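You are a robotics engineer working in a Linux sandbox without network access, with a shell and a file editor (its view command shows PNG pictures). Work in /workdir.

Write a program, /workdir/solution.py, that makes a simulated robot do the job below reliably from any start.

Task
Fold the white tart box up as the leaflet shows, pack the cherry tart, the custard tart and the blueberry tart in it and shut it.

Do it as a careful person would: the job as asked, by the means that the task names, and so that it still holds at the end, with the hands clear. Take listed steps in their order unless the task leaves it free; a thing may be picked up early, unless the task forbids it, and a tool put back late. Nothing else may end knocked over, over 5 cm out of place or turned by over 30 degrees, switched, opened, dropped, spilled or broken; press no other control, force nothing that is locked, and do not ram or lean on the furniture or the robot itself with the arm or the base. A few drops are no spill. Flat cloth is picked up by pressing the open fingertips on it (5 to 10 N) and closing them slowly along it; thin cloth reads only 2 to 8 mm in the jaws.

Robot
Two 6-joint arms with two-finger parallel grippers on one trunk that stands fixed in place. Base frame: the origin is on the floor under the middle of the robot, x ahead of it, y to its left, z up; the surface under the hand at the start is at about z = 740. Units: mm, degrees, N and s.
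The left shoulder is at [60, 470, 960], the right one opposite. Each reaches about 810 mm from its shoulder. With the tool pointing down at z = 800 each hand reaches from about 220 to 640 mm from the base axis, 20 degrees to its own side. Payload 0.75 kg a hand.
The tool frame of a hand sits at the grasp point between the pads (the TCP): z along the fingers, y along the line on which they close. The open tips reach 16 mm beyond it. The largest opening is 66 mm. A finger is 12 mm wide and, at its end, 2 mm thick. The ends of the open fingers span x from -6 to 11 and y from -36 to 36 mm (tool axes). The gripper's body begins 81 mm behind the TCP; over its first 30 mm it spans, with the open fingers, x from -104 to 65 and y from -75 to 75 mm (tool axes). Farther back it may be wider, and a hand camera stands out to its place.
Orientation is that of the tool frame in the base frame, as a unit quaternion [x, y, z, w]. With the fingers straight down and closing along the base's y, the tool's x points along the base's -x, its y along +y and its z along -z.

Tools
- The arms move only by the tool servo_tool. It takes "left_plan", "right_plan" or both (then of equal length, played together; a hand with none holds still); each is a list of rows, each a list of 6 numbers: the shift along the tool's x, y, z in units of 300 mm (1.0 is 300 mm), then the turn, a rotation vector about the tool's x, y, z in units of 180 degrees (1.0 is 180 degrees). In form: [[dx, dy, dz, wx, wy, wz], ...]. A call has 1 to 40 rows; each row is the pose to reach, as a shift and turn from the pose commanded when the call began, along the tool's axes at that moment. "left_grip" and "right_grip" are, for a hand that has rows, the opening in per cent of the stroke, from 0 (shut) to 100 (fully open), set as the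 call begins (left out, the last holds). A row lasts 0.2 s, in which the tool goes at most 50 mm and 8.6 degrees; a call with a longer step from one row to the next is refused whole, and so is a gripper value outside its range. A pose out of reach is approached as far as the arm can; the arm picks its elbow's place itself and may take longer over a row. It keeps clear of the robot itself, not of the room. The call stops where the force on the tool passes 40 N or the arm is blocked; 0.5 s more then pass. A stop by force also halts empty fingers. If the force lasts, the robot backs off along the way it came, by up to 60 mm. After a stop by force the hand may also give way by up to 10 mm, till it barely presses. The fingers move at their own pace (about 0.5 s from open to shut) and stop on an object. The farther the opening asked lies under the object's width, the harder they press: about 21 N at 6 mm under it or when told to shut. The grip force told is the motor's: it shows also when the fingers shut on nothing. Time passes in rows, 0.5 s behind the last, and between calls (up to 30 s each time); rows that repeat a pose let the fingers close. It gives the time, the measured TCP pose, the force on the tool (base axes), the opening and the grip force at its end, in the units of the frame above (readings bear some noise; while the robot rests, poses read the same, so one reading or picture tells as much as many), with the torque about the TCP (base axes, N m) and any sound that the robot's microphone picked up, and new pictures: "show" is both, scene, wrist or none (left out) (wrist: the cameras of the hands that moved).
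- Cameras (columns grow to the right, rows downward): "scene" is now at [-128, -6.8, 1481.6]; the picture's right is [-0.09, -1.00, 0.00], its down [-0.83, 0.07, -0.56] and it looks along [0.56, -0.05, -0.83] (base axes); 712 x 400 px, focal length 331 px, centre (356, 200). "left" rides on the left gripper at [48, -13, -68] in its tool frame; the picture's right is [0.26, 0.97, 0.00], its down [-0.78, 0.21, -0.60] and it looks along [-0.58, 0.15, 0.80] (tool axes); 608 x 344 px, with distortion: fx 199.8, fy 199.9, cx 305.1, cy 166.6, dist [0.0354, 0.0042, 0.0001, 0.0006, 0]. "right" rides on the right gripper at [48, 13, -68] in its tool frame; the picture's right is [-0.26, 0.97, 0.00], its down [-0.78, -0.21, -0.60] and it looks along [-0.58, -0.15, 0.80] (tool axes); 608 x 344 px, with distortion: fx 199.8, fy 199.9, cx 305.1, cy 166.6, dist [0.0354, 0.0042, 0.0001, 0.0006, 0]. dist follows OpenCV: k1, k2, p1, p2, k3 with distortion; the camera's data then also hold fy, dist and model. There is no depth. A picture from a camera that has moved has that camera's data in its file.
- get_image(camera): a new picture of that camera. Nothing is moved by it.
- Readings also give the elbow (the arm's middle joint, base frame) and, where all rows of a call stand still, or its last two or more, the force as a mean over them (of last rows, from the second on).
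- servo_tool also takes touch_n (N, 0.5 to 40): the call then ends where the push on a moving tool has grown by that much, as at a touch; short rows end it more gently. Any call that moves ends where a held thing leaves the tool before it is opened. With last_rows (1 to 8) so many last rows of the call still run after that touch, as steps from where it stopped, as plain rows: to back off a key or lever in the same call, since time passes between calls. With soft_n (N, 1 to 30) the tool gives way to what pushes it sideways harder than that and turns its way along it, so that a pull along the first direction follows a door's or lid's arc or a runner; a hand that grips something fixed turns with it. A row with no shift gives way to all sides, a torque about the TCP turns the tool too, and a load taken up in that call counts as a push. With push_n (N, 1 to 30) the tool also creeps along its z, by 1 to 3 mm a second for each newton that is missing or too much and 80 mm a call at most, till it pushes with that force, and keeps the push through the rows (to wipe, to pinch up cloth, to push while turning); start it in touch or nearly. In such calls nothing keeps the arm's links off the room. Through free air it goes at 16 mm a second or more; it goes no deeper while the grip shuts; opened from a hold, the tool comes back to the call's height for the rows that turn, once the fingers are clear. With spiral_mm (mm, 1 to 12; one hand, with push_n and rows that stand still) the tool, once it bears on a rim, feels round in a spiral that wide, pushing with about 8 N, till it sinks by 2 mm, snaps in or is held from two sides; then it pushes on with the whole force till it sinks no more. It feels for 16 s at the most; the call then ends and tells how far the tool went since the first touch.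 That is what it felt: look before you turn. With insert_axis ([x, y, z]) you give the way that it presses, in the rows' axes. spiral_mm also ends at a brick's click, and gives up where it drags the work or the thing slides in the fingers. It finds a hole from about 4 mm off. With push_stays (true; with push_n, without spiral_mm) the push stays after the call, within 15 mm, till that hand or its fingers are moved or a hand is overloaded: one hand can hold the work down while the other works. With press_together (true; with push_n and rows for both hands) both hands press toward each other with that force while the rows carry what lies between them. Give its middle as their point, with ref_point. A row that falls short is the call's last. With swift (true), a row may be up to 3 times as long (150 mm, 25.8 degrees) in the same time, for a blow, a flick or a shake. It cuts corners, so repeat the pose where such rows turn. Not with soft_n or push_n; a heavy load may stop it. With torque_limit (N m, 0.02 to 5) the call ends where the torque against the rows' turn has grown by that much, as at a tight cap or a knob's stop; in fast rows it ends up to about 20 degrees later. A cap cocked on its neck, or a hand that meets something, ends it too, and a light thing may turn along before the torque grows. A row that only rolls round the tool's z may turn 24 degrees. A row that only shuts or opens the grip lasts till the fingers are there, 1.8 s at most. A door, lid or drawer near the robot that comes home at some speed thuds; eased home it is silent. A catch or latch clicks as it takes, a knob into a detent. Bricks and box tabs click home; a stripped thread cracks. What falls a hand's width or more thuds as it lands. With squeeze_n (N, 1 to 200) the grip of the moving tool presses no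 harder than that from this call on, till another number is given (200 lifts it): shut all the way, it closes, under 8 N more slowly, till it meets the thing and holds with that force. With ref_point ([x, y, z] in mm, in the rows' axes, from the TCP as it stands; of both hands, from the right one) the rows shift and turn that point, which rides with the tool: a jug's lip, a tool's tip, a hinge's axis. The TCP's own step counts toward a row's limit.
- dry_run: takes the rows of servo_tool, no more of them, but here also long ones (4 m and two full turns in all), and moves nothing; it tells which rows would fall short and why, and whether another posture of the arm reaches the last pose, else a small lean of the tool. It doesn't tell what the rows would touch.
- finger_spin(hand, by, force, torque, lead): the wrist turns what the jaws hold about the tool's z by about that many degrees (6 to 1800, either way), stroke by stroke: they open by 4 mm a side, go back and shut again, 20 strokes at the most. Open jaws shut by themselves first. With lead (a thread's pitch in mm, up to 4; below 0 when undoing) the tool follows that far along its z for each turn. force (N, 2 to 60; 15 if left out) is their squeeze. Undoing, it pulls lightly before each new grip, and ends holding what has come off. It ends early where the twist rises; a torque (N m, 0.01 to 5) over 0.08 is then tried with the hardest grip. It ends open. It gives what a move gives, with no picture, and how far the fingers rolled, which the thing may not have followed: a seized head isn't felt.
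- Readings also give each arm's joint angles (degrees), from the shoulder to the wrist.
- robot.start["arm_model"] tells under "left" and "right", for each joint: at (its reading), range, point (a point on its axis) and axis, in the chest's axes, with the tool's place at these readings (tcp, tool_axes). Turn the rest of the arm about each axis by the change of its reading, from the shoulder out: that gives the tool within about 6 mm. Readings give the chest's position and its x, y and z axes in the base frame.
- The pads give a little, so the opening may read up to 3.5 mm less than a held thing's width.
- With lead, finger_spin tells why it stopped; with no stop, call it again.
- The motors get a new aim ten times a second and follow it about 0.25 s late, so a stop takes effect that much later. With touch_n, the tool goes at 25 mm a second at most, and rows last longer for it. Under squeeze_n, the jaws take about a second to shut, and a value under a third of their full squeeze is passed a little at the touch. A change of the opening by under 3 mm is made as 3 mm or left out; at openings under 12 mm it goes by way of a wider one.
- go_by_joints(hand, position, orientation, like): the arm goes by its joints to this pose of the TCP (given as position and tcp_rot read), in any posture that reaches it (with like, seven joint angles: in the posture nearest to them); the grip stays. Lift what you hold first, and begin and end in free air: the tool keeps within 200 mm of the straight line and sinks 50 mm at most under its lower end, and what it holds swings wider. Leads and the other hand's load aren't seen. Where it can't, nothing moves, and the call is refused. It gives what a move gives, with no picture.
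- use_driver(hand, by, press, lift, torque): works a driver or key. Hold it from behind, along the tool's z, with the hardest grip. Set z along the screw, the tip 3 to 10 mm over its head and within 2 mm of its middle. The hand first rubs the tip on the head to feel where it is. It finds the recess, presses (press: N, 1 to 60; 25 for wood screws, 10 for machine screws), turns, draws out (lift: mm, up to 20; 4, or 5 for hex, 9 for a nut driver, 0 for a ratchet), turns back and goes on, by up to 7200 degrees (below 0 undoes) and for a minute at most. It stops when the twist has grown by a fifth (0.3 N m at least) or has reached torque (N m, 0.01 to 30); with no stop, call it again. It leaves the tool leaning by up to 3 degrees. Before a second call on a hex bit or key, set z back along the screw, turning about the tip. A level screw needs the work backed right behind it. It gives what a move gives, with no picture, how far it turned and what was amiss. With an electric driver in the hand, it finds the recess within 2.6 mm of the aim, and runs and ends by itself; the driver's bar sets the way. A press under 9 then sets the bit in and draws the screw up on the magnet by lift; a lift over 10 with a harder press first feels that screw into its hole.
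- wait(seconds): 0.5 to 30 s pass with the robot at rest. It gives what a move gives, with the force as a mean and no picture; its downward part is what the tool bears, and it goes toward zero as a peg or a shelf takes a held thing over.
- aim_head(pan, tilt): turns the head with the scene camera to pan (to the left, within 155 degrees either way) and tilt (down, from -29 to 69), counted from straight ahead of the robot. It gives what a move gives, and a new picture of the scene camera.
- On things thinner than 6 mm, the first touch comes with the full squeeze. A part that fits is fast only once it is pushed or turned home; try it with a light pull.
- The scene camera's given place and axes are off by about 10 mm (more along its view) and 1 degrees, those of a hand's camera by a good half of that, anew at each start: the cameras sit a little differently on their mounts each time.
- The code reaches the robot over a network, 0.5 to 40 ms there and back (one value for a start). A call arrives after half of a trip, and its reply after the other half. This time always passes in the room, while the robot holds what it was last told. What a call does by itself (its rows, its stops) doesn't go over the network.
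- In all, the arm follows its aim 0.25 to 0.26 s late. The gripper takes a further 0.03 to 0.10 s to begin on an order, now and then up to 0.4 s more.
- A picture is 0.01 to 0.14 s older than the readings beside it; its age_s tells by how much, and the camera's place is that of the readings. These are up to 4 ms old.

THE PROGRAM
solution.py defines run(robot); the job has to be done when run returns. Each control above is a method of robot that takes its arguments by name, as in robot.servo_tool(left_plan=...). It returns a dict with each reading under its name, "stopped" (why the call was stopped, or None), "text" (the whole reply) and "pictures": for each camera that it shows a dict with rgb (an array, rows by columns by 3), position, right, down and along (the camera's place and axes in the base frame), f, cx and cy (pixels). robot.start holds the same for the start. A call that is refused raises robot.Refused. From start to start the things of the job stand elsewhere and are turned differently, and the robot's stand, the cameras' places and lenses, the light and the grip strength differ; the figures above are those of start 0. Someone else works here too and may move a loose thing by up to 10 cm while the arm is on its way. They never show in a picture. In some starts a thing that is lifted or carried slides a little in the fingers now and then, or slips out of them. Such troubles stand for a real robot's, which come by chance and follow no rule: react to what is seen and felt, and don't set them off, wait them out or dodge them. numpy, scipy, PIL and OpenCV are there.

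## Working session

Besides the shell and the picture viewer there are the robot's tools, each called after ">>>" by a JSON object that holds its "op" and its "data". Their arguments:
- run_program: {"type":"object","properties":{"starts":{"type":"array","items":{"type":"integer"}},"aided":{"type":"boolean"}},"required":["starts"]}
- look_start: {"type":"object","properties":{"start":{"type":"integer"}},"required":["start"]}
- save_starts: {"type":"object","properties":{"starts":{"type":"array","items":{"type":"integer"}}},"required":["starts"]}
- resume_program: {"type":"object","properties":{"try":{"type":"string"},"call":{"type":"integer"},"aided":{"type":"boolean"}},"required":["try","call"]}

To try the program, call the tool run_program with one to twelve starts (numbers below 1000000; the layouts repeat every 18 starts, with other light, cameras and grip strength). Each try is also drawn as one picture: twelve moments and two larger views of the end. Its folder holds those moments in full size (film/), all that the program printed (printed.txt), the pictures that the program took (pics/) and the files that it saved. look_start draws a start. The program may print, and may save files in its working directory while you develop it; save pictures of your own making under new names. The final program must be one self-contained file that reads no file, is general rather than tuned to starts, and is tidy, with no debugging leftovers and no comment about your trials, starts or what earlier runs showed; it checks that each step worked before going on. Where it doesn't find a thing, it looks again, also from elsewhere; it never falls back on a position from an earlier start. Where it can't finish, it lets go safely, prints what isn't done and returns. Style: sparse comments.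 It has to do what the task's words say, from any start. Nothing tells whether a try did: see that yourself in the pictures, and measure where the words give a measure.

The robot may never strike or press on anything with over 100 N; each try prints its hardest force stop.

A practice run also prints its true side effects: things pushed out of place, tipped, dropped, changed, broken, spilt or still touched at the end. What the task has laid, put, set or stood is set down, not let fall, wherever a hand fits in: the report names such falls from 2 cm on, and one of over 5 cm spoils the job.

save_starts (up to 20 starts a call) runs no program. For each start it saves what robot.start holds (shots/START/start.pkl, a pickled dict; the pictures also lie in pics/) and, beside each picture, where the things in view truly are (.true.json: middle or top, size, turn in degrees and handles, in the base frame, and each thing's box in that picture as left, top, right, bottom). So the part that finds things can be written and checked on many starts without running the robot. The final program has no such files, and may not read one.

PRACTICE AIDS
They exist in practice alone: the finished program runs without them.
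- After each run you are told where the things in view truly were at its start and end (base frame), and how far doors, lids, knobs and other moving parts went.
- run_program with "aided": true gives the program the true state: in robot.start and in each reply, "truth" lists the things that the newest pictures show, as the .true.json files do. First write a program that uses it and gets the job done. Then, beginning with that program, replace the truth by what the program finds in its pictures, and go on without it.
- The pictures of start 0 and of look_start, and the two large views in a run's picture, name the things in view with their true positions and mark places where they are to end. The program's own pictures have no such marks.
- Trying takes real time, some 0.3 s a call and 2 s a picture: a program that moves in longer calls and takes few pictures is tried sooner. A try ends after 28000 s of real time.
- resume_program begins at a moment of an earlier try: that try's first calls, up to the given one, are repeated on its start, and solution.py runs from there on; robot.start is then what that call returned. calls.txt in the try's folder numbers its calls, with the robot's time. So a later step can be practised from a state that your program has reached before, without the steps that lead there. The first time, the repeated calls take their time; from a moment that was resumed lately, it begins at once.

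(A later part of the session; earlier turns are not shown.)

```bash
cd /workdir && ls && ls src work | head -100 && wc -l src/*.py && grep -n "short" src/*.py | head -40
```

```text
__pycache__
old
pics
runs
shots
solution.py
src
start0
work
src:
a_base.py
b_box.py
c_see.py
d_plan.py
dev.py
e_job.py
f_run.py
s.py
x1.py

work:
a.png
b.png
c.png
c_see_old.py
clear.py
col.py
e1.py
ed.py
ends.py
ev.py
fake.py
fake100.txt
feas.pkl
feas.py
final.sh
final_v1.py
final_v2.py
final_v3.py
fit5.pkl
fit5b.pkl
fm.py
g1.py
g2.py
g3.py
g4.py
g5.py
g6.py
g7.py
g8.py
g9.py
geo.py
h1.py
h2.py
h3.py
h4.py
h5.py
h6.py
h7.py
h8.py
h9.py
hd.py
i1.py
i2.py
i3.py
i4.py
i5.py
kin.py
lay.py
lib0.py
lib1.py
m0.png
m1.png
m2.png
map.py
mk.sh
mont.py
p1.py
p2.py
parked.pkl
parked.py
q1.py
q2.py
reachmap.py
rect.png
s_far.py
s_normal.py
sh.sh
show.py
sides.py
src_ctx10a
src_ctx10b
src_ctx11a
src_ctx11b
src_ctx12a
src_ctx12b
src_ctx13a
src_ctx13b
src_ctx7
src_ctx8a
src_ctx9a
src_ctx9b
st.py
t1.py
t2.py
t3.py
t4.py
t5.py
t6.py
   418 src/a_base.py
    91 src/b_box.py
   404 src/c_see.py
   331 src/d_plan.py
    40 src/dev.py
   918 src/e_job.py
     4 src/f_run.py
     1 src/s.py
    83 src/x1.py
  2290 total
src/dev.py:11:def short(n): return ''.join(w[0] for w in n.split()) if ' ' in n else n[:3]
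src/dev.py:28:def say(box): return '(%.1f %.1f %.1f) '%(*box.base[:2,3],yaw_of(box.base))+' '.join('%s=%.0f'%(short(n),a) for n,a in box.angle.items() if abs(a)>.6)
src/e_job.py:85:        """How a hand slides a far tart toward itself, with the pads as little short of its middle as can be."""
src/e_job.py:89:                           for a, x in ((slant, short), (42, short + 45))]
src/e_job.py:92:        for short in (0, 5, 10, 15):
src/x1.py:27:        if g or bad or jump or s.share<.55: print('#',s.scene_i,'(%.0f %.0f %.0f)'%(*b.base[:2,3],yaw_of(b.base)),*['%s=%.0f'%(short(n),b.angle[n]) for n in CREASES if any(n in x[0] for x in g)],'err',d,'sh%.2f'%s.share,*['SAW %s=%.0f/%.0f'%(short(n),a,b.angle[n]) for n,a in bad.items()])
src/x1.py:33:        print('   ',s.n(),tag,'d(%.0f %.0f %.1f)'%(*D[:2,3],yaw_of(D)),*['%s=%.0f'%(short(n),a) for n,a in b.angle.items() if abs(a-s.box.angle[n])>1.5],*['%s F%s m%s w%.0f/%.0f'%(h[0],(R@a.force).round(),(R@s.miss(h)).round(),a.width,a.grip_force) for h,a in s.arm.items() if not s.parked(h)])
```

```bash
cd /workdir && sed -n 1,330p src/e_job.py
```

```text
# ---------------------------------------------------------------- moving the tarts and the box

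PAD = TIP - [0, 0, 8]
JAWS = np.array([[(-13, -OPEN / 2, -78), (13, OPEN / 2, TIP[2])]])
TURNS = np.array(sorted(range(-90, 91, 15), key=abs))
SPOTS = [[-38, -26, 0], [32, -26, 0], [0, 28, 0]] + [[x, y, 0] for x in (-44, 0, 40) for y in (-38, 0, 38)]
BENCH, FRONT_BENCH = (435, -15, -82), (395, -30, -80)
EAR_IN = 74
SIDES_UP = {'far side': 90, 'far front ear': -36, 'far back ear': -36, 'near side': 90}
LATER = [Box(flat_pose(*BENCH), SIDES_UP), Box(flat_pose(*FRONT_BENCH), {**SIDES_UP, 'near front ear': 90})]
PLACES = [(x, y, yaw) for x in range(395, 456, 20) for y in (-45, -30, -15, 0, 20, 40, 60, 80)
          for yaw in (-88, -82, -76, -70)]
RUN_UP = np.array([[200, -25, 0], [345, -25, 0], [345, 25, 0], [200, 25, 0]])  # where the right hand comes in low


def stretch(P):
    return np.min([norm(P - shoulder(hand)[:2], axis=-1) for hand in SIGN], 0)


def shared(spot):
    return all(norm(spot - shoulder(hand)[:2]) < 650 for hand in SIGN)


class Carrier(Looker):
    def __init__(self, robot):
        super().__init__(robot)
        self.stuck = set()  # tarts that no hand can set aside for now

    def see_to(self, what, done, action, guesses=(), tries=5):
        """Repeat an action until a look shows that it has worked. By what it has felt, the action may give
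        narrower guesses for that look."""
        for attempt in range(tries):
            if done():
                return
            try:
                felt = action(attempt)
            except Failed as trouble:
                print('%s: %s' % (what, trouble))
                self.clear_hands()
                felt = None
            self.look(*felt or guesses)
        if not done():
            raise Failed('could not ' + what)

    def grasp_room(self, hand, kind, T):
        if block_gap(JAWS, tf(inv(T), self.things([kind]))) < 0:
            return -999
        return self.ease(hand, [shift(0, 0, 68) @ T, T], OPEN - 3, [kind])

    def grasps(self, hand, kind, centre, height, axis=UP):
        """Poses with the pads across a tart's rim, at each slant and spin of the hand, and the room that each has."""
        if abs(axis[2]) > .9:
            turns = [bearing(shoulder(hand)[:2] - centre) + TURNS]
        else:
            turns = [[bearing(axis)], [bearing(-axis)]]
        return [best([flat_pose(*centre + 5 * axis[:2], turn) @ place(ry(slant) @ DOWN @ rz(spin), height * UP, PAD)
                      for turn in some], partial(self.grasp_room, hand, kind))
                for some in turns for slant in (8, 16, 24, 33, 42) for spin in (180, 0)]

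    def pad_height(self, centre, tilt):
        inside = abs(tf(inv(self.box.base), [*centre, TABLE])[:2]).max() < 80
        return np.interp(tilt, [11, 34, 66, 97, 180], [13, 21, 22, 26, 9]) + CARD * inside

    def ways(self, kind, start, axis=UP):
        """A function that gives, for a goal, the hand and its two poses to take a tart there, and their room.
        A tart that has fallen over is set down so that it tips back."""
        picks = {hand: self.grasps(hand, kind, start, self.pad_height(start, tilt_of(axis)), axis) for hand in SIGN}
        limit = np.interp(tilt_of(axis), [0, 66, 180], [11, 34, 97])

        def way(goal):
            found, level = [(None, -999)], self.pad_height(goal, 0)
            for hand in [hand for hand in picks if max(room for _, room in picks[hand]) > TIGHT]:
                for (pick, first), (put, second) in product(picks[hand], self.grasps(hand, kind, goal, level)):
                    tilt = tilt_of(put[:3, :3] @ pick[:3, :3].T @ axis)
                    awkward = tilt_of(-pick[:3, 2]) + tilt_of(-put[:3, 2]) + 4 * max(0, tilt + 11 - limit)
                    if tilt < limit:
                        put = shift(0, 0, self.pad_height(goal, tilt) - level) @ put
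                        found.append(((hand, pick, put), min(0, first, second) - awkward / 12))
            return max(found, key=lambda way: way[1])
        return way

    def way_in(self, kind):
        """How a hand slides a far tart toward itself, with the pads as little short of its middle as can be."""
        def way(hand, turn, slant):
            frame = flat_pose(*centre, bearing(shoulder(hand)[:2] - centre) + turn)
            return hand, *[frame @ place(ry(a) @ DOWN @ rz(180), [x, 0, 15], PAD)
                           for a, x in ((slant, short), (42, short + 45))]

        centre = self.tarts[kind]
        for short in (0, 5, 10, 15):
            found = best([way(*how) for how in product(SIGN, TURNS, (42, 50))],
                         lambda way: min(self.grasp_room(way[0], kind, T) for T in way[1:]))
            if found[1] > TIGHT + 5:
                break
        return found

    def come_down(self, kind, hand, pick):
        """Bring a hand down over a tart; gives the pose to take it in, or None if it is not in its place."""
        def seen_elsewhere():
            start, axis = self.tarts[kind], self.axes[kind]
            self.check_tart(hand, kind)
            return norm(self.tarts[kind] - start) > 14 or self.axes[kind] @ axis < .95

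        offset = shift(*-self.tarts[kind], 0) @ pick
        self.retreat(OTHER[hand])
        self.hover(hand, pick, 75, grip=OPEN, squeeze_n=200)
        if seen_elsewhere():
            return None
        pick = shift(*self.tarts[kind], 0) @ offset
        self.go(hand, shift(0, 0, 26 + 20 * self.fallen(kind)) @ pick)
        self.settle(hand)
        return None if seen_elsewhere() or kind in self.unsure else pick

    def move_tart(self, kind, choose):
        """Carry a tart by the way that `choose` picks; one that is too far out for that is slid nearer first."""
        for _ in range(5):
            found = choose(self.ways(kind, self.tarts[kind], self.axes[kind]))
            far = found[1] < TIGHT and stretch(self.tarts[kind]) > 680 and not self.fallen(kind)
            hand, pick, put = need(self.way_in(kind) if far else found)
            pick = self.come_down(kind, hand, pick)
            if pick is None:
                if kind in self.unsure or self.packed(kind):
                    break
            elif far:
                self.pinch(kind, hand, pick)
                self.go(hand, put, step=6, free=False)
                self.set_down(hand, put, 0)
                self.find_tarts()
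            else:
                self.carry(kind, hand, pick, put)
                return self.check_tart(hand, kind)
        raise Failed('the %s tart is not where it seemed to be' % kind)

    def holds(self, hand):
        return 35 < self.arm[hand].width < 57

    def pinch(self, kind, hand, pick):
        """Take a tart softly by its sides."""
        self.go(hand, pick, step=8)
        self.unsure.add(kind)
        self.go(hand, pick, grip=30, squeeze_n=3, hold=8)
        if not self.holds(hand):
            self.set_down(hand, pick, 0)
            raise Failed('the fingers have missed the %s tart' % kind)

    def carry(self, kind, hand, pick, put):
        arm, base = self.arm[hand], self.box.base
        self.pinch(kind, hand, pick)
        del self.tarts[kind]
        passing = np.linspace(tf(pick, PAD), tf(put, PAD), 40)
        height = 70 if norm(self.things(())[:, None, :2] - passing[:, :2], axis=2).min() < 45 else 30
        try:
            self.hover(hand, put, height, carrying=True)
            if height > 30:
                self.box_at(self.follow(base, [self.view('scene')], ())[1].base)
            if not self.holds(hand):
                raise Failed('the %s tart has slipped out of the fingers' % kind)
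            if apart(base, self.box.base, (0, 0, 0))[0] > 8:
                raise NoRoom('the box has moved')
            self.set_down(hand, put)
        except Failed as trouble:
            if self.holds(hand) and 'left the tool' not in str(trouble):
                self.hover(hand, pick, height, carrying=True)
                self.set_down(hand, pick)
            raise
        finally:
            self.tarts[kind] = tf(arm.goal, PAD)[:2]

    def set_down(self, hand, T, above=24):
        if above:
            self.go(hand, shift(0, 0, above) @ T, carrying=True)
            self.settle(hand)
            self.go(hand, T, step=8, carrying=True)
        self.go(hand, T, grip=OPEN - 3, squeeze_n=200, hold=2)
        self.rise(hand, 90)

    def clearance(self, boxes, passing=()):
        """How far each cell of the table is from the ground that some boxes and the work on them take up."""
        ground = [outline for box in [*boxes, *passing] for outline in box.corners()]
        ground += [tf(box.base, RUN_UP) for box in boxes if box.angle['near front ear'] > EAR_IN > box.angle['front']]
        return self.room.grid.distance(self.room.grid.paint(ground))

    def stuck_gap(self, *ground):
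        return min([self.room.grid.read(self.clearance(*ground), self.tarts[kind])[0] - 37 for kind in self.stuck],
                   default=99)

    def free_spots(self, kind, clearance):
        """Places on the table for a tart, the nearest first."""
        grid, start = self.room.grid, self.tarts[kind]
        free = ((clearance > 48) & (self.room.edge > 38) & (self.room.obstacle > 65) & (stretch(grid.points) < 655)
                & (grid.points[..., 0] > 285) & (grid.points[..., 1] < 330))
        for other in set(self.tarts) - {kind}:
            free &= norm(grid.points - self.tarts[other], axis=2) > 63
        spots = grid.points[free]
        while len(spots):
            spot = spots[(norm(spots - start, axis=1) + 2 * np.maximum(stretch(spots) - 600, 0)).argmin()]
            spots = spots[norm(spots - spot, axis=1) > 25]
            yield spot

    def set_aside(self, kind, *clearances):
        """Put a tart on free ground, or where the other hand can take it over."""
        def choose(way):
            rate = lambda spot: way(spot)[1] + 8
            found = best([spot for some in clearances for spot in islice(self.free_spots(kind, some), 12)], rate)
            if found[1] < TIGHT and not shared(self.tarts[kind]):
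                found = best(islice(filter(shared, self.free_spots(kind, self.clearance([self.box]))), 12), rate)
            return found if found[1] < TIGHT else way(found[0])

        self.move_tart(kind, choose)

    def clear_way(self, route):
        """Set aside the tarts that lie in the way of the box, or that its walls would put out of reach."""
        def in_the_way(kind):
            least, present = (self.room.grid.read(some, self.tarts[kind]) for some in (now, self.clearance([self.box])))
            near = least < (min(29, present - 4) if kind in self.stuck else 38)
            return (near or self.fallen(kind) and kind not in self.stuck) and not self.packed(kind)

        boxes = [Box(base, self.box.angle) for base in route]
        now = self.clearance(boxes[-1:], boxes)
        early = self.box.angle['far side'] > 70 > self.box.angle['near side']
        remote = {kind for kind, centre in self.tarts.items() if early and stretch(centre) > 662}
        for _ in range(9):
            blocking = list(filter(in_the_way, self.tarts))
            if not (blocking or remote):
                return
            kind = min(blocking or remote, key=lambda kind: self.tarts[kind][1])
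            remote.discard(kind)
            self.clear_hands()
            try:
                self.set_aside(kind, self.clearance(boxes[-1:] + LATER, boxes), now)
            except Failed as trouble:
                print('set the %s tart aside: %s' % (kind, trouble))
                if blocking and isinstance(trouble, NoRoom):
                    self.stuck.add(kind)
                    break
            self.find_tarts()
        raise Failed('the tarts are in the way')

    def pack(self, kind):
        """Put a tart in the box, or nearer to it if no hand gets it there in one go."""
        def choose(way):
            others = [centre for other, centre in self.tarts.items() if other != kind]
            goal = best(tf(self.box.base, SPOTS)[:, :2], lambda spot: norm(others - spot, axis=1).min() - 58)[0]
            found = way(goal)
            if found[1] < -20:
                spots = sorted(self.free_spots(kind, self.clearance([self.box])), key=lambda spot: norm(spot - goal))
                relay, room = best(spots[:25], lambda spot: min(way(spot)[1] + 12, self.ways(kind, spot)(goal)[1] + 18))
                return way(relay) if room > found[1] + 18 else found
            return found

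        if self.fallen(kind):
            self.set_aside(kind, self.clearance([self.box]))
        else:
            self.move_tart(kind, choose)

    def pick_rooms(self, kind):
        centre, axis = self.tarts[kind], self.axes[kind]
        height = self.pad_height(centre, tilt_of(axis))
        yield max(room for hand in SIGN for _, room in self.grasps(hand, kind, centre, height, axis)) + 10

    def pack_tarts(self):
        for _ in range(14):
            self.find_tarts()
            left = [kind for kind in TARTS if not self.packed(kind)]
            if not left:
                return
            cramped = False
            try:
                self.pack(left[0])
            except Failed as trouble:
                print('pack the %s tart: %s' % (left[0], trouble))
                cramped = isinstance(trouble, NoRoom)
            self.clear_hands()
            self.look()
            if cramped:
                self.bring(partial(self.pick_rooms, left[0]))
        raise Failed('could not pack the %s tart' % left[0])

    def drag(self, route):
        """Press on the flat box with the open fingertips and draw it along."""
        hand, arm = 'left', self.arm['left']
        spots = [place(rz(spin) @ DOWN, [x, y, CARD])
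                 for y in (0, -50) for x in (-60, 0, 50) for spin in (0, 180, 90, 270)]
        spot = need(best(spots, lambda T: self.ease(hand, [base @ T for base in route[::4]], 50)))
        T = self.approach(hand, spot, grip=50)
        self.go(hand, shift(0, 0, 6) @ T)
        self.settle(hand)
        self.go(hand, T, press=8, rows=3)
        self.go(hand, route[-1] @ spot, step=10, turn=3)
        self.insist(hand)
        arm.goal = arm.pose
        self.go(hand, shift(0, 0, 4) @ arm.goal, press=0)
        self.rise(hand, 90)

    def slide(self, route):
        """Take the box by its far side and slide it along."""
        hand = 'left'
        side = Box(np.eye(4), self.box.angle).frames()['far side']
        grasps = [place(ry(lean) @ DOWN @ rz(spin), tf(side, [x, 108.5, CARD / 2]))
                  for lean in (0, -10, 10, -20, -30) for x in (-30, -55, 0, 30) for spin in (0, 180)]
        grasp = need(best(grasps, lambda T: min(self.ease(hand, [base @ T for base in route[::4]], 40, CREASES),
                                                self.ease(hand, [route[0] @ T], 40, ['far side']))))
        T = self.approach(hand, grasp, 90, grip=40)
        self.go(hand, T)
        self.settle(hand, 1.5)
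        self.go(hand, T, grip=0, squeeze_n=16, hold=4, free=False)
        try:
            self.go(hand, *[shift(0, 0, 1.5) @ base @ grasp for base in route[1:]], step=15, turn=4)
            self.settle(hand, 2)
        finally:
            self.box_at(min(route, key=lambda base: sum(apart(base @ grasp, self.arm[hand].pose))))
        self.go(hand, route[-1] @ grasp, grip=30, hold=2, free=False)
        self.rise(hand, 90)

    def route(self, goal):
        """Poses of the box on its way to a goal, near the robot and clear of the leaflet."""
        def at(t, dip, power):
            x, y, _ = (start + (goal - start) * t)[:3, 3]
            return flat_pose(x - dip * sin(180 * t), y, yaw_of(start) + turn * t ** power)

        def room(route):
            rooms = [min(self.gap_at(base), self.room.support(base[:2, 3]) - 55, base[0, 3] - min(335, start[0, 3]))
                     for base in route[2:]]
            passing = self.stuck_gap([], [Box(base, self.box.angle) for base in route])
            return min(*rooms, 3 * (passing - min(0, self.stuck_gap([self.box]))) + 12)

        start = self.box.base
        turn = wrap(yaw_of(goal) - yaw_of(start))
```

```bash
cd /workdir && sed -n 330,920p src/e_job.py
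```

```text
        turn = wrap(yaw_of(goal) - yaw_of(start))
        dips = [1.4 * abs(turn), .7 * abs(turn), 0, 40]
        return best([[at(t, dip, power) for t in np.linspace(0, 1, 17)] for dip in dips for power in (.6, 1, 2, 4)],
                    room)[0]

    def gap_at(self, base):
        return self.room.gap(Box(base, self.box.angle).rims()) - 18

    def room_at(self, base, rooms):
        """The least of the rooms that a step would have with the box elsewhere, and no tart or other hand about."""
        box = self.box
        self.box, self.alone = Box(base, box.angle), True
        least = min(self.room.support(base[:2, 3]) - 50, self.stuck_gap([self.box]))
        for room in rooms():
            least = min(least, room)
            if least < -40:
                break
        self.box, self.alone = box, False
        return least

    def better_place(self, rooms, bench):
        """Where a step has more room than it has now, if it needs more."""
        start = self.box.base
        here = self.room_at(start, rooms)
        if here > -8:
            return None
        if self.box.angle['far side'] < 70:
            shifts = [(x, y) for x in range(-120, 121, 20) for y in range(-160, 161, 20)]
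            places = [shift(*d, 0) @ start for d in sorted(shifts, key=norm)]
        else:
            places = [flat_pose(*p) for p in sorted(PLACES, key=lambda p: norm(np.subtract(p, bench) * [1, 1, 3]))]
        goal, there = best([base for base in places if self.gap_at(base) > 0],
                           lambda base: self.room_at(base, rooms) - 4)
        return goal if there > here + 2 else None

    def bring(self, rooms, bench=BENCH):
        """Get the box to where a step has room, and the tarts out of its way."""
        self.stuck = set()
        for attempt in range(7):
            goal = self.better_place(rooms, bench) if attempt < 6 else None
            try:
                if goal is None:
                    self.clear_way([self.box.base])
                    if min(norm(self.box.base[:2, 3] - known[:2]) for known in self.calibration.places) > 160:
                        self.survey(6)
                    return
                self.find_tarts()
                route = self.route(goal)
                self.clear_way(route)
                self.drag(route) if self.box.angle['far side'] < 70 else self.slide(route)
            except Failed as trouble:
                print('make room: %s' % trouble)
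                self.clear_hands()
            self.look()
        raise Failed('no room can be made for the next step')


# ---------------------------------------------------------------- folding

def fingertip(side, width=OPEN):
    return TIP + [0, side * width / 2, 0]


class Stance:
    """Poses of a hand that rolls about its inner fingertip, which stands just behind a crease."""

    def __init__(self, box, name, along, flip, lean, inset):
        self.box, self.name, self.flip = box, name, flip
        self.foot = np.array([along, -inset, 0.])
        self.R = ry(lean) @ DOWN @ rz(90 - 90 * flip)
        self.floor = CARD

    def frame(self):
        return self.box.crease(self.name) @ shift(0, 0, -CARD / 2)

    def at(self, width):
        return fingertip(-self.flip, width)

    def pose(self, roll, width, height=CARD):
        return self.frame() @ place(rx(roll) @ self.R, self.foot + [0, 0, height + self.floor - CARD], self.at(width))

    def settle_on(self, T, width):
        """Take the place where the fingertip has come to stand; gives the hand's roll there."""
        p = tf(inv(self.frame()) @ T, self.at(width))
        self.foot[:2], self.floor = p[:2], p[2]
        return deg(np.arcsin(self.flip * T[2, 1]))


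STANDS = {'far side': (-45, -65, -15, 15, 45, 65), 'near side': (45, 65, 25, 0, -25, -50), 'far wing': (0, 30),
          'near wing': (0, -30), 'flap': (0, 30, -30), 'inner': (0, -20, 20, -50, 50)}
FRONT = ('front', 'top', 'inner')
FRONT_STATES = [LOCKED] + [{'front': a, 'top': share * a, 'inner': b}
                           for a in range(0, 61, 6) for share in (0, .6, 1) for b in (18, 36, 54, 70)]


class Folder(Carrier):
    def __init__(self, robot):
        super().__init__(robot)
        self.lifted, self.shallow = set(), set()

    def stance(self, hand, name, inset, rolls, spare=0):
        """How the hand best stands astride a crease, one fingertip `inset` behind it, and the room that it has."""
        def room(stance):
            outer = tf(stance.pose(0, OPEN), fingertip(stance.flip))
            poses = [stance.pose(0, OPEN, 90)] + [stance.pose(roll, width) for roll, width in rolls]
            return min(2 * (self.room.support(outer) - 16), self.ease(hand, poses, OPEN, (name, 'inner')) + spare)

        return best([Stance(self.box, name, along, flip, lean, inset)
                     for lean in (0, 6, -6, 12, -12) for along in STANDS[name] for flip in (1, -1)], room)

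    def lifting_stance(self, hand, name, slips=0):
        """After slips the hand stands closer to the crease, or more upright at the cost of some room."""
        reach, angle = (51, 40) if name == 'inner' else (length_of(name), 53)
        inset = 3.5 if slips % 2 else min(11, 62 - reach)
        rolls = [(-4, OPEN), (angle / 2, 60), (angle, 60)]
        return self.stance(hand, name, inset, rolls, 12 * (slips % 4 > 1)), reach, angle

    def folding_stance(self, hand, name):
        """The flap is folded to 120 degrees only, so that its spring holds the lid; all else to 154."""
        last, inset = (27, 12) if name == 'flap' else (48, (length_of(name) * sin(16) + CARD) / cos(48))
        if self.box.angle[name] >= 20:
            inset = min(inset, OPEN - 6 - length_of(name) * cos(self.box.angle[name]))
        return self.stance(hand, name, inset, [(0, OPEN), (last / 2, 30), (last, 12)]), inset, last

    def crease_rooms(self, name):
        if self.box.angle[name] < 20:
            yield self.lifting_stance('left', name)[0][1]
        yield self.folding_stance('left', name)[0][1] + 10

    def stand(self, hand, stance, roll, width, force):
        self.approach(hand, inv(self.box.base) @ stance.pose(roll, width), 90, grip=width)
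        self.go(hand, stance.pose(roll, width, 30), stance.pose(roll, width, 8), step=10)
        self.settle(hand)
        self.go(hand, stance.pose(roll, width, 3.5), press=force, rows=4, at=stance.at(width * .6))

    def roll_to(self, hand, stance, roll, width, brace=0, press=20, **options):
        """Roll about the pressed inner fingertip; brace takes part of the jaws' pull off that fingertip."""
        self.go(hand, stance.pose(roll, width), press=press, at=stance.at(width),
                push=-brace * stance.frame()[:2, 1], turn=4, rows=2, **options)

    def drop_edge(self, hand, stance):
        arm = self.arm[hand]
        roll = stance.settle_on(arm.pose, arm.width)
        widths = np.linspace(arm.width, OPEN, 2 + int((OPEN - arm.width) / 9))[1:]
        self.roll_to(hand, stance, roll, arm.width, press=12)
        for roll, width in [(roll, w) for w in widths] + [(3, OPEN)]:
            self.roll_to(hand, stance, roll, width, press=10, grip=width)
        self.go(hand, stance.pose(3, OPEN, 10), press=0, rows=2)
        self.go(hand, stance.pose(0, OPEN, 80))

    def lift_edge(self, hand, name, attempt):
        """Raise a panel off the table: one fingertip pins the card behind the crease, the other presses on the
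        panel's edge from outside and lifts it as the hand rolls."""
        arm, flat = self.arm[hand], self.box.angle[name] < 4
        found, reach, angle = self.lifting_stance(hand, name, attempt * flat)
        stance = need(found)
        width = reach - stance.foot[1] + 4
        self.stand(hand, stance, -4, width, 14)
        level = stance.settle_on(arm.pose, arm.width)
        heights = lambda: tf(arm.pose, [fingertip(stance.flip, arm.width), stance.at(arm.width)])[:, 2]
        ground, inner = heights()
        # Shift the load to the inner fingertip until the outer one barely touches the table.
        for level in level + np.arange(1, 8) * .45:
            self.roll_to(hand, stance, level, width)
            before, (outer, inner) = inner, heights()
            ground = min(ground, outer)
            if outer > ground + .3 and inner > before - .25:
                break
        stance.settle_on(arm.pose, arm.width)
        self.roll_to(hand, stance, level, width - 4, 2, grip=reach - 10, squeeze_n=11 if flat else 7.5, hold=2)
        for roll in (level + .8, angle * .35, angle * .7, angle):
            if arm.width > reach - 6:
                self.roll_to(hand, stance, roll, arm.width - (roll > 5) * 2, 4)
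        if arm.width > reach - 6 and arm.grip_force > 2.5:
            self.lifted.add(name)
        self.wait(3)
        self.drop_edge(hand, stance)

    def fold_over(self, hand, name):
        """Fold a raised panel: one fingertip pins the card behind the crease, the other closes on the panel and
        stands it up, and the hand rolls over with it."""
        arm, edge = self.arm[hand], length_of(name) * cos(self.box.angle[name])
        found, inset, last = self.folding_stance(hand, name)
        stance = need(found)
        self.stand(hand, stance, -1, OPEN, 16)
        stance.settle_on(arm.pose, arm.width)
        roll, stuck = -1.5, False
        for _ in range(14):
            if arm.width < inset * cos(roll) + 17:
                break
            if stuck and roll >= last:
                return self.drop_edge(hand, stance)
            roll, aim = min(roll + 17 * stuck, last), arm.width - 7
            self.roll_to(hand, stance, roll, aim + 3 * stuck, 2, grip=aim, squeeze_n=12)
            stuck = arm.width > aim + 3.5 and arm.grip_force > 7
        self.roll_to(hand, stance, last, arm.width)
        if arm.width > 24:
            self.roll_to(hand, stance, last, arm.width / 2 + 4, grip=arm.width / 2 + 4)
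        if name == 'flap':
            self.roll_to(hand, stance, last, inset * cos(last), grip=inset * cos(last), hold=3)
        else:
            self.roll_to(hand, stance, last, 3 + inset / 5, grip=0, squeeze_n=200 if 'side' in name else 14, hold=3)
            self.wait(5)
        self.roll_to(hand, stance, last, arm.width, press=9)
        for roll, width in ((last, arm.width + 9), (last / 2, inset + 14), (0, inset + 22)):
            self.roll_to(hand, stance, roll, width, press=9, grip=width)
        self.go(hand, stance.pose(0, width, 10), press=0, rows=2)
        self.go(hand, stance.pose(0, width + 16, 24), stance.pose(0, width + 16, 80), grip=width + 16)
        # From a low start the jaws can't reach far enough in to push a side's ears out of the way.
        self.shallow = {name} if 'side' in name and edge > 35 else set()

    def crease(self, name, enough):
        """Fold a flat panel so far that it stays up."""
        def action(attempt):
            self.bring(partial(self.crease_rooms, name))
            if self.box.angle[name] < 20:
                self.lift_edge('left', name, attempt)
            else:
                self.fold_over('left', name)

        ears = [ear for ear in CREASES if PANELS[ear][0] == name]
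        states = [{**state, **dict.fromkeys(ears, bent)} for state in span(name, 0, 108)
                  for bent in ((0, -36) if ears and state[name] > 70 else (0,))]
        self.see_to('fold the ' + name, lambda: self.box.angle[name] > enough and name not in self.shallow, action,
                    [states] + [span(ear, -52, 0) for ear in ears], 10)

    def raise_inner(self):
        """Make the inner wall stand off the table, so that a finger gets under it. The pictures may show too
        little of this, so it also counts that the jaws have held its edge on the way up."""
        def action(attempt):
            self.bring(lambda: [self.lifting_stance('right', 'inner')[0][1]])
            self.lift_edge('right', 'inner', attempt)

        raised = lambda: sum(self.box.angle[name] for name in FRONT)
        self.lifted.discard('inner')
        self.clear_hands()
        self.see_to('raise the inner wall', lambda: raised() > 10 or 'inner' in self.lifted, action,
                    [span('inner', 0, 40)], 8)
        self.clear_hands()

    def holding(self, hand, x, slant, z=CARD):
        return place(ry(SIGN[hand] * slant) @ DOWN @ rz(180 * (hand == 'left')), [x, 0, z + 2])

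    def hold_rooms(self, hand, x, slant, z=CARD):
        T = self.box.base @ self.holding(hand, x, slant, z)
        yield 2 * (self.room.support(tf(T, TIP)) - 18)
        yield self.ease(hand, [shift(0, 0, 60) @ T, T], 0, CREASES)

    def hold(self, hand, x, slant, z=CARD, width=0):
        """Pin the box to the table with the fingertips, the hand leaning away along it."""
        if not self.arm[hand].press:
            self.retreat(OTHER[hand])
            T = self.approach(hand, self.holding(hand, x, slant, z), grip=width)
            self.go(hand, shift(0, 0, 5) @ T)
            self.settle(hand, 1.5)
            self.go(hand, T, press=15, rows=4)

    def ear_held(self, name, grasp, angle):
        box, side = self.box, PANELS[name][0]
        upright = box.crease(side) @ pose(rx(90)) @ inv(PANELS[side][1]) @ PANELS[name][1]
        return blend(box.crease(name), upright, min(1, abs(angle - box.angle[name]) / 30)) @ pose(rx(angle)) @ grasp

    def ear_grasp(self, hand, name):
        up = np.sign(self.box.crease(name)[2, 0])
        grasps = [place(rz(-up * slant) @ ry(-90 * up) @ rz(spin), [up * 11, 40 - slant / 8, 0])
                  for slant in (10, 20, 0, 30, -10, -20) for spin in (90, -90)]

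        def room(grasp):
            poses = [self.ear_held(name, grasp, a) for a in np.linspace(self.box.angle[name], 150, 7)]
            return self.ease(hand, [shift(0, 0, 55) @ poses[0]] + poses, 20, (name, PANELS[name][0]))

        return best(grasps, room)

    def twist_ear(self, hand, name):
        """Take an ear by its faces and twist it round its upright crease; gives whether the jaws kept hold."""
        grasp = need(self.ear_grasp(hand, name))
        held = lambda *angles: [self.ear_held(name, grasp, a) for a in angles]
        self.approach(hand, inv(self.box.base) @ held(self.box.angle[name])[0], 90, grip=36)
        now = self.box.angle[name]
        self.go(hand, *held(now), step=15)
        self.settle(hand, 1.5)
        self.go(hand, *held(now), grip=0, squeeze_n=18, hold=4, free=False)
        self.go(hand, *held(*np.linspace(now, 150, 20)[1:]), free=False)
        self.wait(4)
        kept = self.arm[hand].width > 1.2
        self.go(hand, *held(*np.linspace(150, 88, 8)[1:]), free=False)
        self.go(hand, *held(88), grip=24, hold=2, free=False)
        self.rise(hand, 90)
        return kept

    def fold_ears(self, end):
        hand, holder, bench = ('right', (-50, 30), FRONT_BENCH) if end == 'front' else ('left', (86, 30, 55), BENCH)
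        ears = ['far %s ear' % end, 'near %s ear' % end]

        def rooms():
            yield from self.hold_rooms(OTHER[hand], *holder)
            yield from (self.ear_grasp(hand, ear)[1] + 6 for ear in ears if self.box.angle[ear] < EAR_IN)

        def action(_):
            self.bring(rooms, bench)
            self.hold(OTHER[hand], *holder, width=50 * (end == 'back'))
            if self.twist_ear(hand, ear):
                self.box.angle[ear] = 87.
                return [span(ear, 64, 108)]

        for ear in ears:
            self.see_to('fold the ' + ear, lambda: self.box.angle[ear] > EAR_IN, action, [span(ear, -52, 108)])
        self.clear_hands()

    def at_front(self, turn, finger, x, z, slant, width=0):
        """The right hand with its jaws along the box; finger 1 is the one ahead, -1 the one behind."""
        return self.box.base @ place(ry(slant) @ DOWN @ rz(turn), [x, 0, z], fingertip(-finger * np.sign(turn), width))

    def curling_turn(self):
        return best((90, -90), lambda turn: self.ease('right', [
            self.at_front(turn, 1, 215, 4, 45), self.at_front(turn, -1, 91, 41, 0, 40),
            self.at_front(turn, -1, 91, 2, 0, 30)], 30, CREASES))

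    def raise_front(self, turn):
        """Stand the front wall up, with one finger behind it and the other over the inner wall."""
        hand, angle = 'right', self.box.angle
        lead, trail = partial(self.at_front, turn, 1), partial(self.at_front, turn, -1)
        stroke = lambda *path: self.go(hand, *[lead(x, z, 45) for x, z in path], step=6, free=False)
        if angle['front'] > 30 and angle['top'] + angle['inner'] > 70:
            self.go(hand, self.approach(hand, inv(self.box.base) @ trail(150, 50, 45, 46), 110, grip=46), step=15)
            return self.jaws_at(turn, (116, 27, 45, 46), (103, 34, 45, 46), (88, 36, 45, 46), (88, 40, 45, 32))
        if angle['front'] < 15:
            self.go(hand, self.approach(hand, inv(self.box.base) @ lead(216, 3.5, 45), grip=0), step=15)
            self.settle(hand)
            stroke((191, 3.5))
            stroke((187, 17), (180, 32), (167, 48))
        else:
            self.approach(hand, inv(self.box.base) @ lead(200, 20, 45), 130, grip=0)
            stroke((200, 20))
        stroke((165, 4), (143, 3))
        stroke((140, 14), (133, 28), (122, 40), (110, 48), (100, 51))
        self.jaws_at(turn, (103, 55, 45, 13), (101, 52, 45, 28))
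        for x, z in ((76, 70), (70, 64), (67, 56), (70, 57)):
            self.go(hand, lead(x, z, 45, 28), step=5, free=False)

    def jaws_at(self, turn, *steps):
        """Lead the right hand's outer fingertip along the front wall: x, z, slant and opening for each step."""
        for x, z, slant, width in steps:
            T = self.at_front(turn, -1, x, z, slant, width)
            self.go('right', T, grip=width, step=8, turn=4, rows=3, free=False)

    def curl_front(self, turn):
        """Curl the front wall up and the inner wall over and down."""
        hand, trail, jaws = 'right', partial(self.at_front, turn, -1), partial(self.jaws_at, turn)
        self.raise_front(turn)
        # The narrow top of the wall is creased first, or the inner wall would take all of the bending.
        jaws((88, 44, 45, 22), (87, 46, 45, 16))
        for force in (8, 14, 19):
            self.go(hand, trail(87, 46, 45, 16), press=force, at=fingertip(-np.sign(turn), 16), rows=3, hold=2)
        self.wait(4)
        self.go(hand, trail(89, 46, 45, 16), press=0, rows=3, free=False)
        jaws((92, 40, 40, 26), (95, 33, 22, 38), (94, 25, 0, 42))

    def seat_tabs(self, turn):
        """Squeeze the foot of the double wall, which brings the tabs over their slots, and pull it down."""
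        hand, trail, jaws = 'right', partial(self.at_front, turn, -1), partial(self.jaws_at, turn)
        jaws((93, 15, 0, 35), (92, 9, 0, 30), (92, 7, 0, 23), (92, 7, 0, 16), (92, 8, 0, 10))
        self.go(hand, trail(91, 9, 0, 9), grip=0, rows=3, hold=3, free=False)
        for force in (8, 14, 20, 26):
            if self.clicks < 2:
                self.go(hand, trail(91, 6, 0, 9), press=force, rows=3, hold=2)
        self.go(hand, trail(91, 8, 0, 9), press=0, rows=3, free=False)
        jaws((95, 9, 0, 20))
        self.go(hand, trail(95, 90, 0, 20), free=False)
        self.box.angle.update(LOCKED)

    def press_top(self):
        self.clear_hands()
        self.hold('right', 86, 20, 55, OPEN)
        for force in (22, 27, 30):
            if self.clicks < 2:
                self.go('right', self.arm['right'].goal, press=force, rows=4, hold=3)
        self.clear_hands()

    def lock_front(self):
        def rooms():
            yield self.room.support(tf(self.box.base, [92, 0, 0])) - 33
            yield from self.hold_rooms('left', -50, 30)
            yield self.curling_turn()[1]

        def action(attempt):
            curled = self.box.angle['inner'] > 85
            if curled and attempt % 2:
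                return self.press_top()
            if attempt > 1 and not curled:
                self.raise_inner()
            self.bring(rooms)
            self.hold('left', -50, 30, width=30)
            turn = need(self.curling_turn())
            if curled:
                T = self.approach('right', inv(self.box.base) @ self.at_front(turn, -1, 99, 25, 0, 42), grip=42)
                self.go('right', T, step=15)
            else:
                self.curl_front(turn)
            self.seat_tabs(turn)

        self.clicks = 0
        self.see_to('lock the front wall', lambda: self.clicks > 1, action, [FRONT_STATES], 8)
        self.box.angle.update(LOCKED)
        self.clear_hands()


# ---------------------------------------------------------------- the lid

SHUT = {'back': 88., 'lid': 93., 'flap': 86.}
TUCKED_OR_NOT = ([Hidden(lid=lid, flap=92) for lid in (81, 85, 89)]
                 + [{'lid': lid, 'flap': flap} for lid in (77, 81, 85, 89) for flap in (52, 40, 25, 10)])
LID_STATES = [[Hidden(SHUT)] + [{'back': back, 'lid': lid, 'flap': flap} for back in range(34, 89, 6)
                                for lid in range(0, 91, 6) for flap in (56, 10)],
              [Hidden({'near wing': 91})] + span('near wing', 0, 24),
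              [Hidden({'far wing': 91})] + span('far wing', 0, 24)]


class Job(Folder):
    def wing_held(self, side, lean, slip, angle):
        """The left hand on a wing while the lid is swung up about the back wall's crease."""
        hinge = self.box.crease('back')
        turn = lambda a: hinge @ pose(rx(a)) @ inv(hinge) @ self.box.base
        wing = Box(np.eye(4), {**self.box.angle, 'back': 0}).frames()['far wing' if side > 0 else 'near wing']
        p = tf(turn(angle), tf(wing, [-204, 104 * side, CARD / 2]))
        return place(turn(angle - slip * angle / 55)[:3, :3] @ ry(-lean) @ DOWN @ rz(180), p)

    def wing_grasp(self):
        return best([(side, lean, slip) for lean, slip in ((35, 0), (35, 12), (25, 20)) for side in (1, -1)],
                    lambda way: self.ease('left', [self.wing_held(*way, a) for a in (0, 18, 36, 55)], 30, CREASES))

    def lift_lid(self):
        hand, way = 'left', need(self.wing_grasp())
        held = lambda *angles: [self.wing_held(*way, a) for a in angles]
        now = self.box.angle['back']
        self.go(hand, self.approach(hand, inv(self.box.base) @ held(now)[0], grip=30), step=15)
        self.settle(hand, 1.5)
        self.go(hand, *held(now), grip=0, squeeze_n=14, hold=3)
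        self.go(hand, *held(*np.linspace(now, 55, 13)[1:]), free=False)
        self.wait(3)
        self.go(hand, *held(*np.linspace(55, 27, 6)[1:]), free=False)
        self.go(hand, *held(27), grip=26, hold=2, free=False)
        self.go(hand, self.arm[hand].goal @ shift(0, 0, -50))
        self.rise(hand, 150)

    def behind(self, x, z, tilt, width=OPEN):
        """The left hand from behind the box, its jaws one above the other and the upper fingertip at x, z."""
        return self.box.base @ place(ry(-tilt) @ DOWN @ rz(-90), [x, 0, z], fingertip(-1, width))

    def under_lid(self, radius, angle, tilt, width=OPEN):
        """The same with the fingertip under the lid, which is in line with the back wall."""
        x, z = -89 - radius * cos(angle) - 3 * sin(angle), 1.5 + radius * sin(angle) - 3 * cos(angle)
        return self.behind(x, z, tilt, width)

    def raise_back(self):
        hand, under, now = 'left', self.under_lid, self.box.angle['back']
        self.go(hand, self.approach(hand, inv(self.box.base) @ under(255, now - 5, 60, 0), 150 + 2 * now, grip=0))
        self.settle(hand, 2)
        self.go(hand, under(203, now - 5, 60, 0), under(203, max(now, 30), 60, 0), under(203, 45, 65, 0), step=12)
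        self.go(hand, under(195, 60, 70), grip=OPEN, step=12)
        self.go(hand, under(100, 66, 70), step=12)
        self.go(hand, under(92, 80, 70), under(92, 95, 70), step=6)
        self.wait(4)
        self.go(hand, *[under(100, a, 72) for a in (80, 65, 55)], under(135, 42, 75), step=10)
        self.go(hand, under(150, 36, 75), self.behind(-300, 110, 75), step=12)
        self.box.angle['back'] = 42.

    def lid_rooms(self):
        yield from self.hold_rooms('right', 80, 45, 60)
        yield self.ease('left', [self.under_lid(255, 13, 60, 0), self.under_lid(195, 60, 70),
                                 self.behind(-300, 110, 75), self.under_lid(92, 95, 70)], OPEN, CREASES)
        yield self.wing_grasp()[1] if self.box.angle['back'] < 14 else self.tucking_turn()[1]

    def open_lid(self):
        def action(_):
            self.bring(self.lid_rooms)
            self.hold('right', 30, 15)
            self.lift_lid() if self.box.angle['back'] < 14 else self.raise_back()

        self.clear_hands()
        self.see_to('raise the back wall', lambda: self.box.angle['back'] > 35, action, [span('back', 0, 56)], 6)
        self.clear_hands()

    def at_flap(self, turn, elevation, fold):
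        """The right hand astride the flap's crease, one fingertip on the lid and one on the flap, and its opening."""
        def lid(u, v):
            return -89 + u * cos(elevation) - v * sin(elevation), 54.5 + u * sin(elevation) + v * cos(elevation)

        x, z = lid(168.4 + 32 * cos(fold) + 1.5 * sin(fold), 1.5 * cos(fold) - 32 * sin(fold))
        back, up = np.subtract(lid(143, 1.5), (x, z)) * [-1, 1]
        width = np.hypot(back, up)
        return self.at_front(turn, -1, x, z, max(25, deg(np.arctan2(up, back))), width), width

    def tucking_turn(self):
        return best((90, -90), lambda turn: self.ease('right', [self.at_flap(turn, *state)[0] for state in
                                                                ((42, 60), (20, 112), (12, 108))], 50, CREASES))

    def tip_lid(self):
        """The left hand tips the lid over and stays behind the box, while the right one pins it."""
        under = partial(self.under_lid, width=54)
        self.hold('right', 83, 45, 57, 40)
        self.go('left', self.approach('left', inv(self.box.base) @ self.behind(-300, 110, 75), 200, grip=54))
        self.go('left', under(150, 36, 75), under(135, 42, 75), under(100, 55, 72), under(92, 70, 70),
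                under(92, 90, 70), step=8)
        self.go('left', *[self.behind(-92 + 54 * cos(t), 44 + 54 * sin(t), t, 54) for t in (70, 60, 50, 40)], step=3)
        self.box.angle.update({'back': 90., 'lid': 56., 'near back ear': 90., 'far back ear': 90.})
        T = self.arm['right'].goal
        self.go('right', shift(0, 0, 4) @ T, press=0, rows=2)
        self.go('right', T @ shift(0, 0, -30), shift(0, 0, -25) @ T @ shift(0, 0, -90))
        self.rise('right', 190)
        self.look(span('lid', 40, 76), span('flap', 0, 80))

    def tuck_flap(self, turn):
        """The right hand bends the flap in and brings the lid down until the flap is behind the inner wall."""
        hand, fold = 'right', min(self.box.angle['flap'], 62)
        self.swing(hand, self.at_flap(turn, 42, fold)[0], grip=62)
        self.settle(hand, 1.5)
        for state in ((30, 62), (25, 80), (22, 97), (21, 118), (17, 118), (12, 112)):
            T, width = self.at_flap(turn, *state)
            self.go(hand, T, grip=width, step=5, turn=4, rows=3, free=False)
        # Were the jaws opened first, the lid would rise and let the flap out.
        self.go(hand, self.at_front(turn, 1, 51, 82, 35, width), self.at_front(turn, 1, 51, 75, 20, width), free=False)
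        self.go(hand, self.at_front(turn, 1, 51, 73, 20, 56), grip=56, rows=4, free=False)
        self.box.angle.update(back=88., lid=85., flap=92.)

    def tucked(self):
        return self.box.angle['back'] + self.box.angle['lid'] > 160 and self.box.angle['flap'] > 75

    def close_lid(self, attempt):
        if not self.tucked():
            self.bring(self.lid_rooms)
        turn = need(self.tucking_turn())
        on_lid = lambda z: self.at_front(turn, 1, 51, z, 20, 56)
        if self.tucked():
            self.approach('right', inv(self.box.base) @ on_lid(73), grip=56)
        else:
            self.tip_lid()
            self.tuck_flap(turn)
            self.look(TUCKED_OR_NOT)
        if self.tucked() or attempt > 1:
            self.go('right', on_lid(60), step=4, free=False)
            self.go('right', on_lid(55), press=8, at=fingertip(-np.sign(turn), 56), rows=4)
            self.wait(10)
            self.box.angle.update(SHUT)
            if not self.parked('left'):
                self.go('left', self.arm['left'].goal @ shift(0, 0, -60), step=10)
            self.go('right', on_lid(62), press=0, rows=3)
        self.rise('right', 110 if self.tucked() else 200)
        self.clear_hands()
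        self.wait(5)

    def is_shut(self):
        angle = self.box.angle
        return self.tucked() and angle['back'] + angle['lid'] > 175 and min(angle['near wing'], angle['far wing']) > 70

    def bench_rooms(self):
        yield self.lifting_stance('right', 'inner')[0][1]
        yield from self.crease_rooms('near side')

    def fold_box(self):
        self.get_bearings()
        self.crease('far side', 84)
        self.bring(self.bench_rooms)
        if self.surveys < 2:
            self.survey(6)
        self.crease('near side', 84)
        self.raise_inner()
        self.fold_ears('front')
        self.lock_front()
        self.fold_ears('back')
        for wing in ('far wing', 'near wing'):
            self.crease(wing, 83)
        self.crease('flap', 50)
        self.open_lid()

    def shut_box(self):
        self.see_to('shut the lid', self.is_shut, self.close_lid, LID_STATES, 4)

    def do(self):
        stages = {'fold the box': self.fold_box, 'pack the tarts': self.pack_tarts, 'shut the box': self.shut_box}
        for i, stage in enumerate(stages.values()):
            try:
                stage()
            except Exception as trouble:
                print('Not done: %s (%s).' % (', '.join(list(stages)[i:]), trouble))
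                with suppress(Exception):
                    self.clear_hands()
                return
        print('The box is folded, packed and shut.')
```

```bash
cd /workdir && sed -i 's/for short in (0, 5, 10, 15):/for short in (0, 5, 10, 15, 20):/' src/e_job.py && cp -r src work/src_ctx14a && bash work/final.sh && awk 'length>120' solution.py | wc -l && cp solution.py work/final_v4.py && wc -l solution.py && head -40 solution.py && tail -8 solution.py && python -m pyflakes solution.py 2>&1 | head; grep -n "open(\|pickle\|truth\|imwrite\|save" solution.py
```

```text
0
2166 solution.py
from contextlib import suppress
from functools import partial
from itertools import islice, product

import cv2
import numpy as np
from scipy.ndimage import map_coordinates
from scipy.optimize import least_squares
from scipy.spatial.transform import Rotation

rad, deg, norm = np.radians, np.degrees, np.linalg.norm
TABLE = 740.
SIGN = {'left': -1, 'right': 1}
OTHER = {'left': 'right', 'right': 'left'}
TIP = np.array([2.5, 0, 15.5])


class Failed(Exception):
    pass


class Stopped(Failed):
    pass


class NoRoom(Failed):
    pass


# ---------------------------------------------------------------- poses

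def unit(v):
    return np.asarray(v, float) / norm(v)


def cos(a):
    return np.cos(rad(a))


def sin(a):
                with suppress(Exception):
                    self.clear_hands()
                return
        print('The box is folded, packed and shut.')


def run(robot):
    Job(robot).do()
python3.13: No module named pyflakes
```

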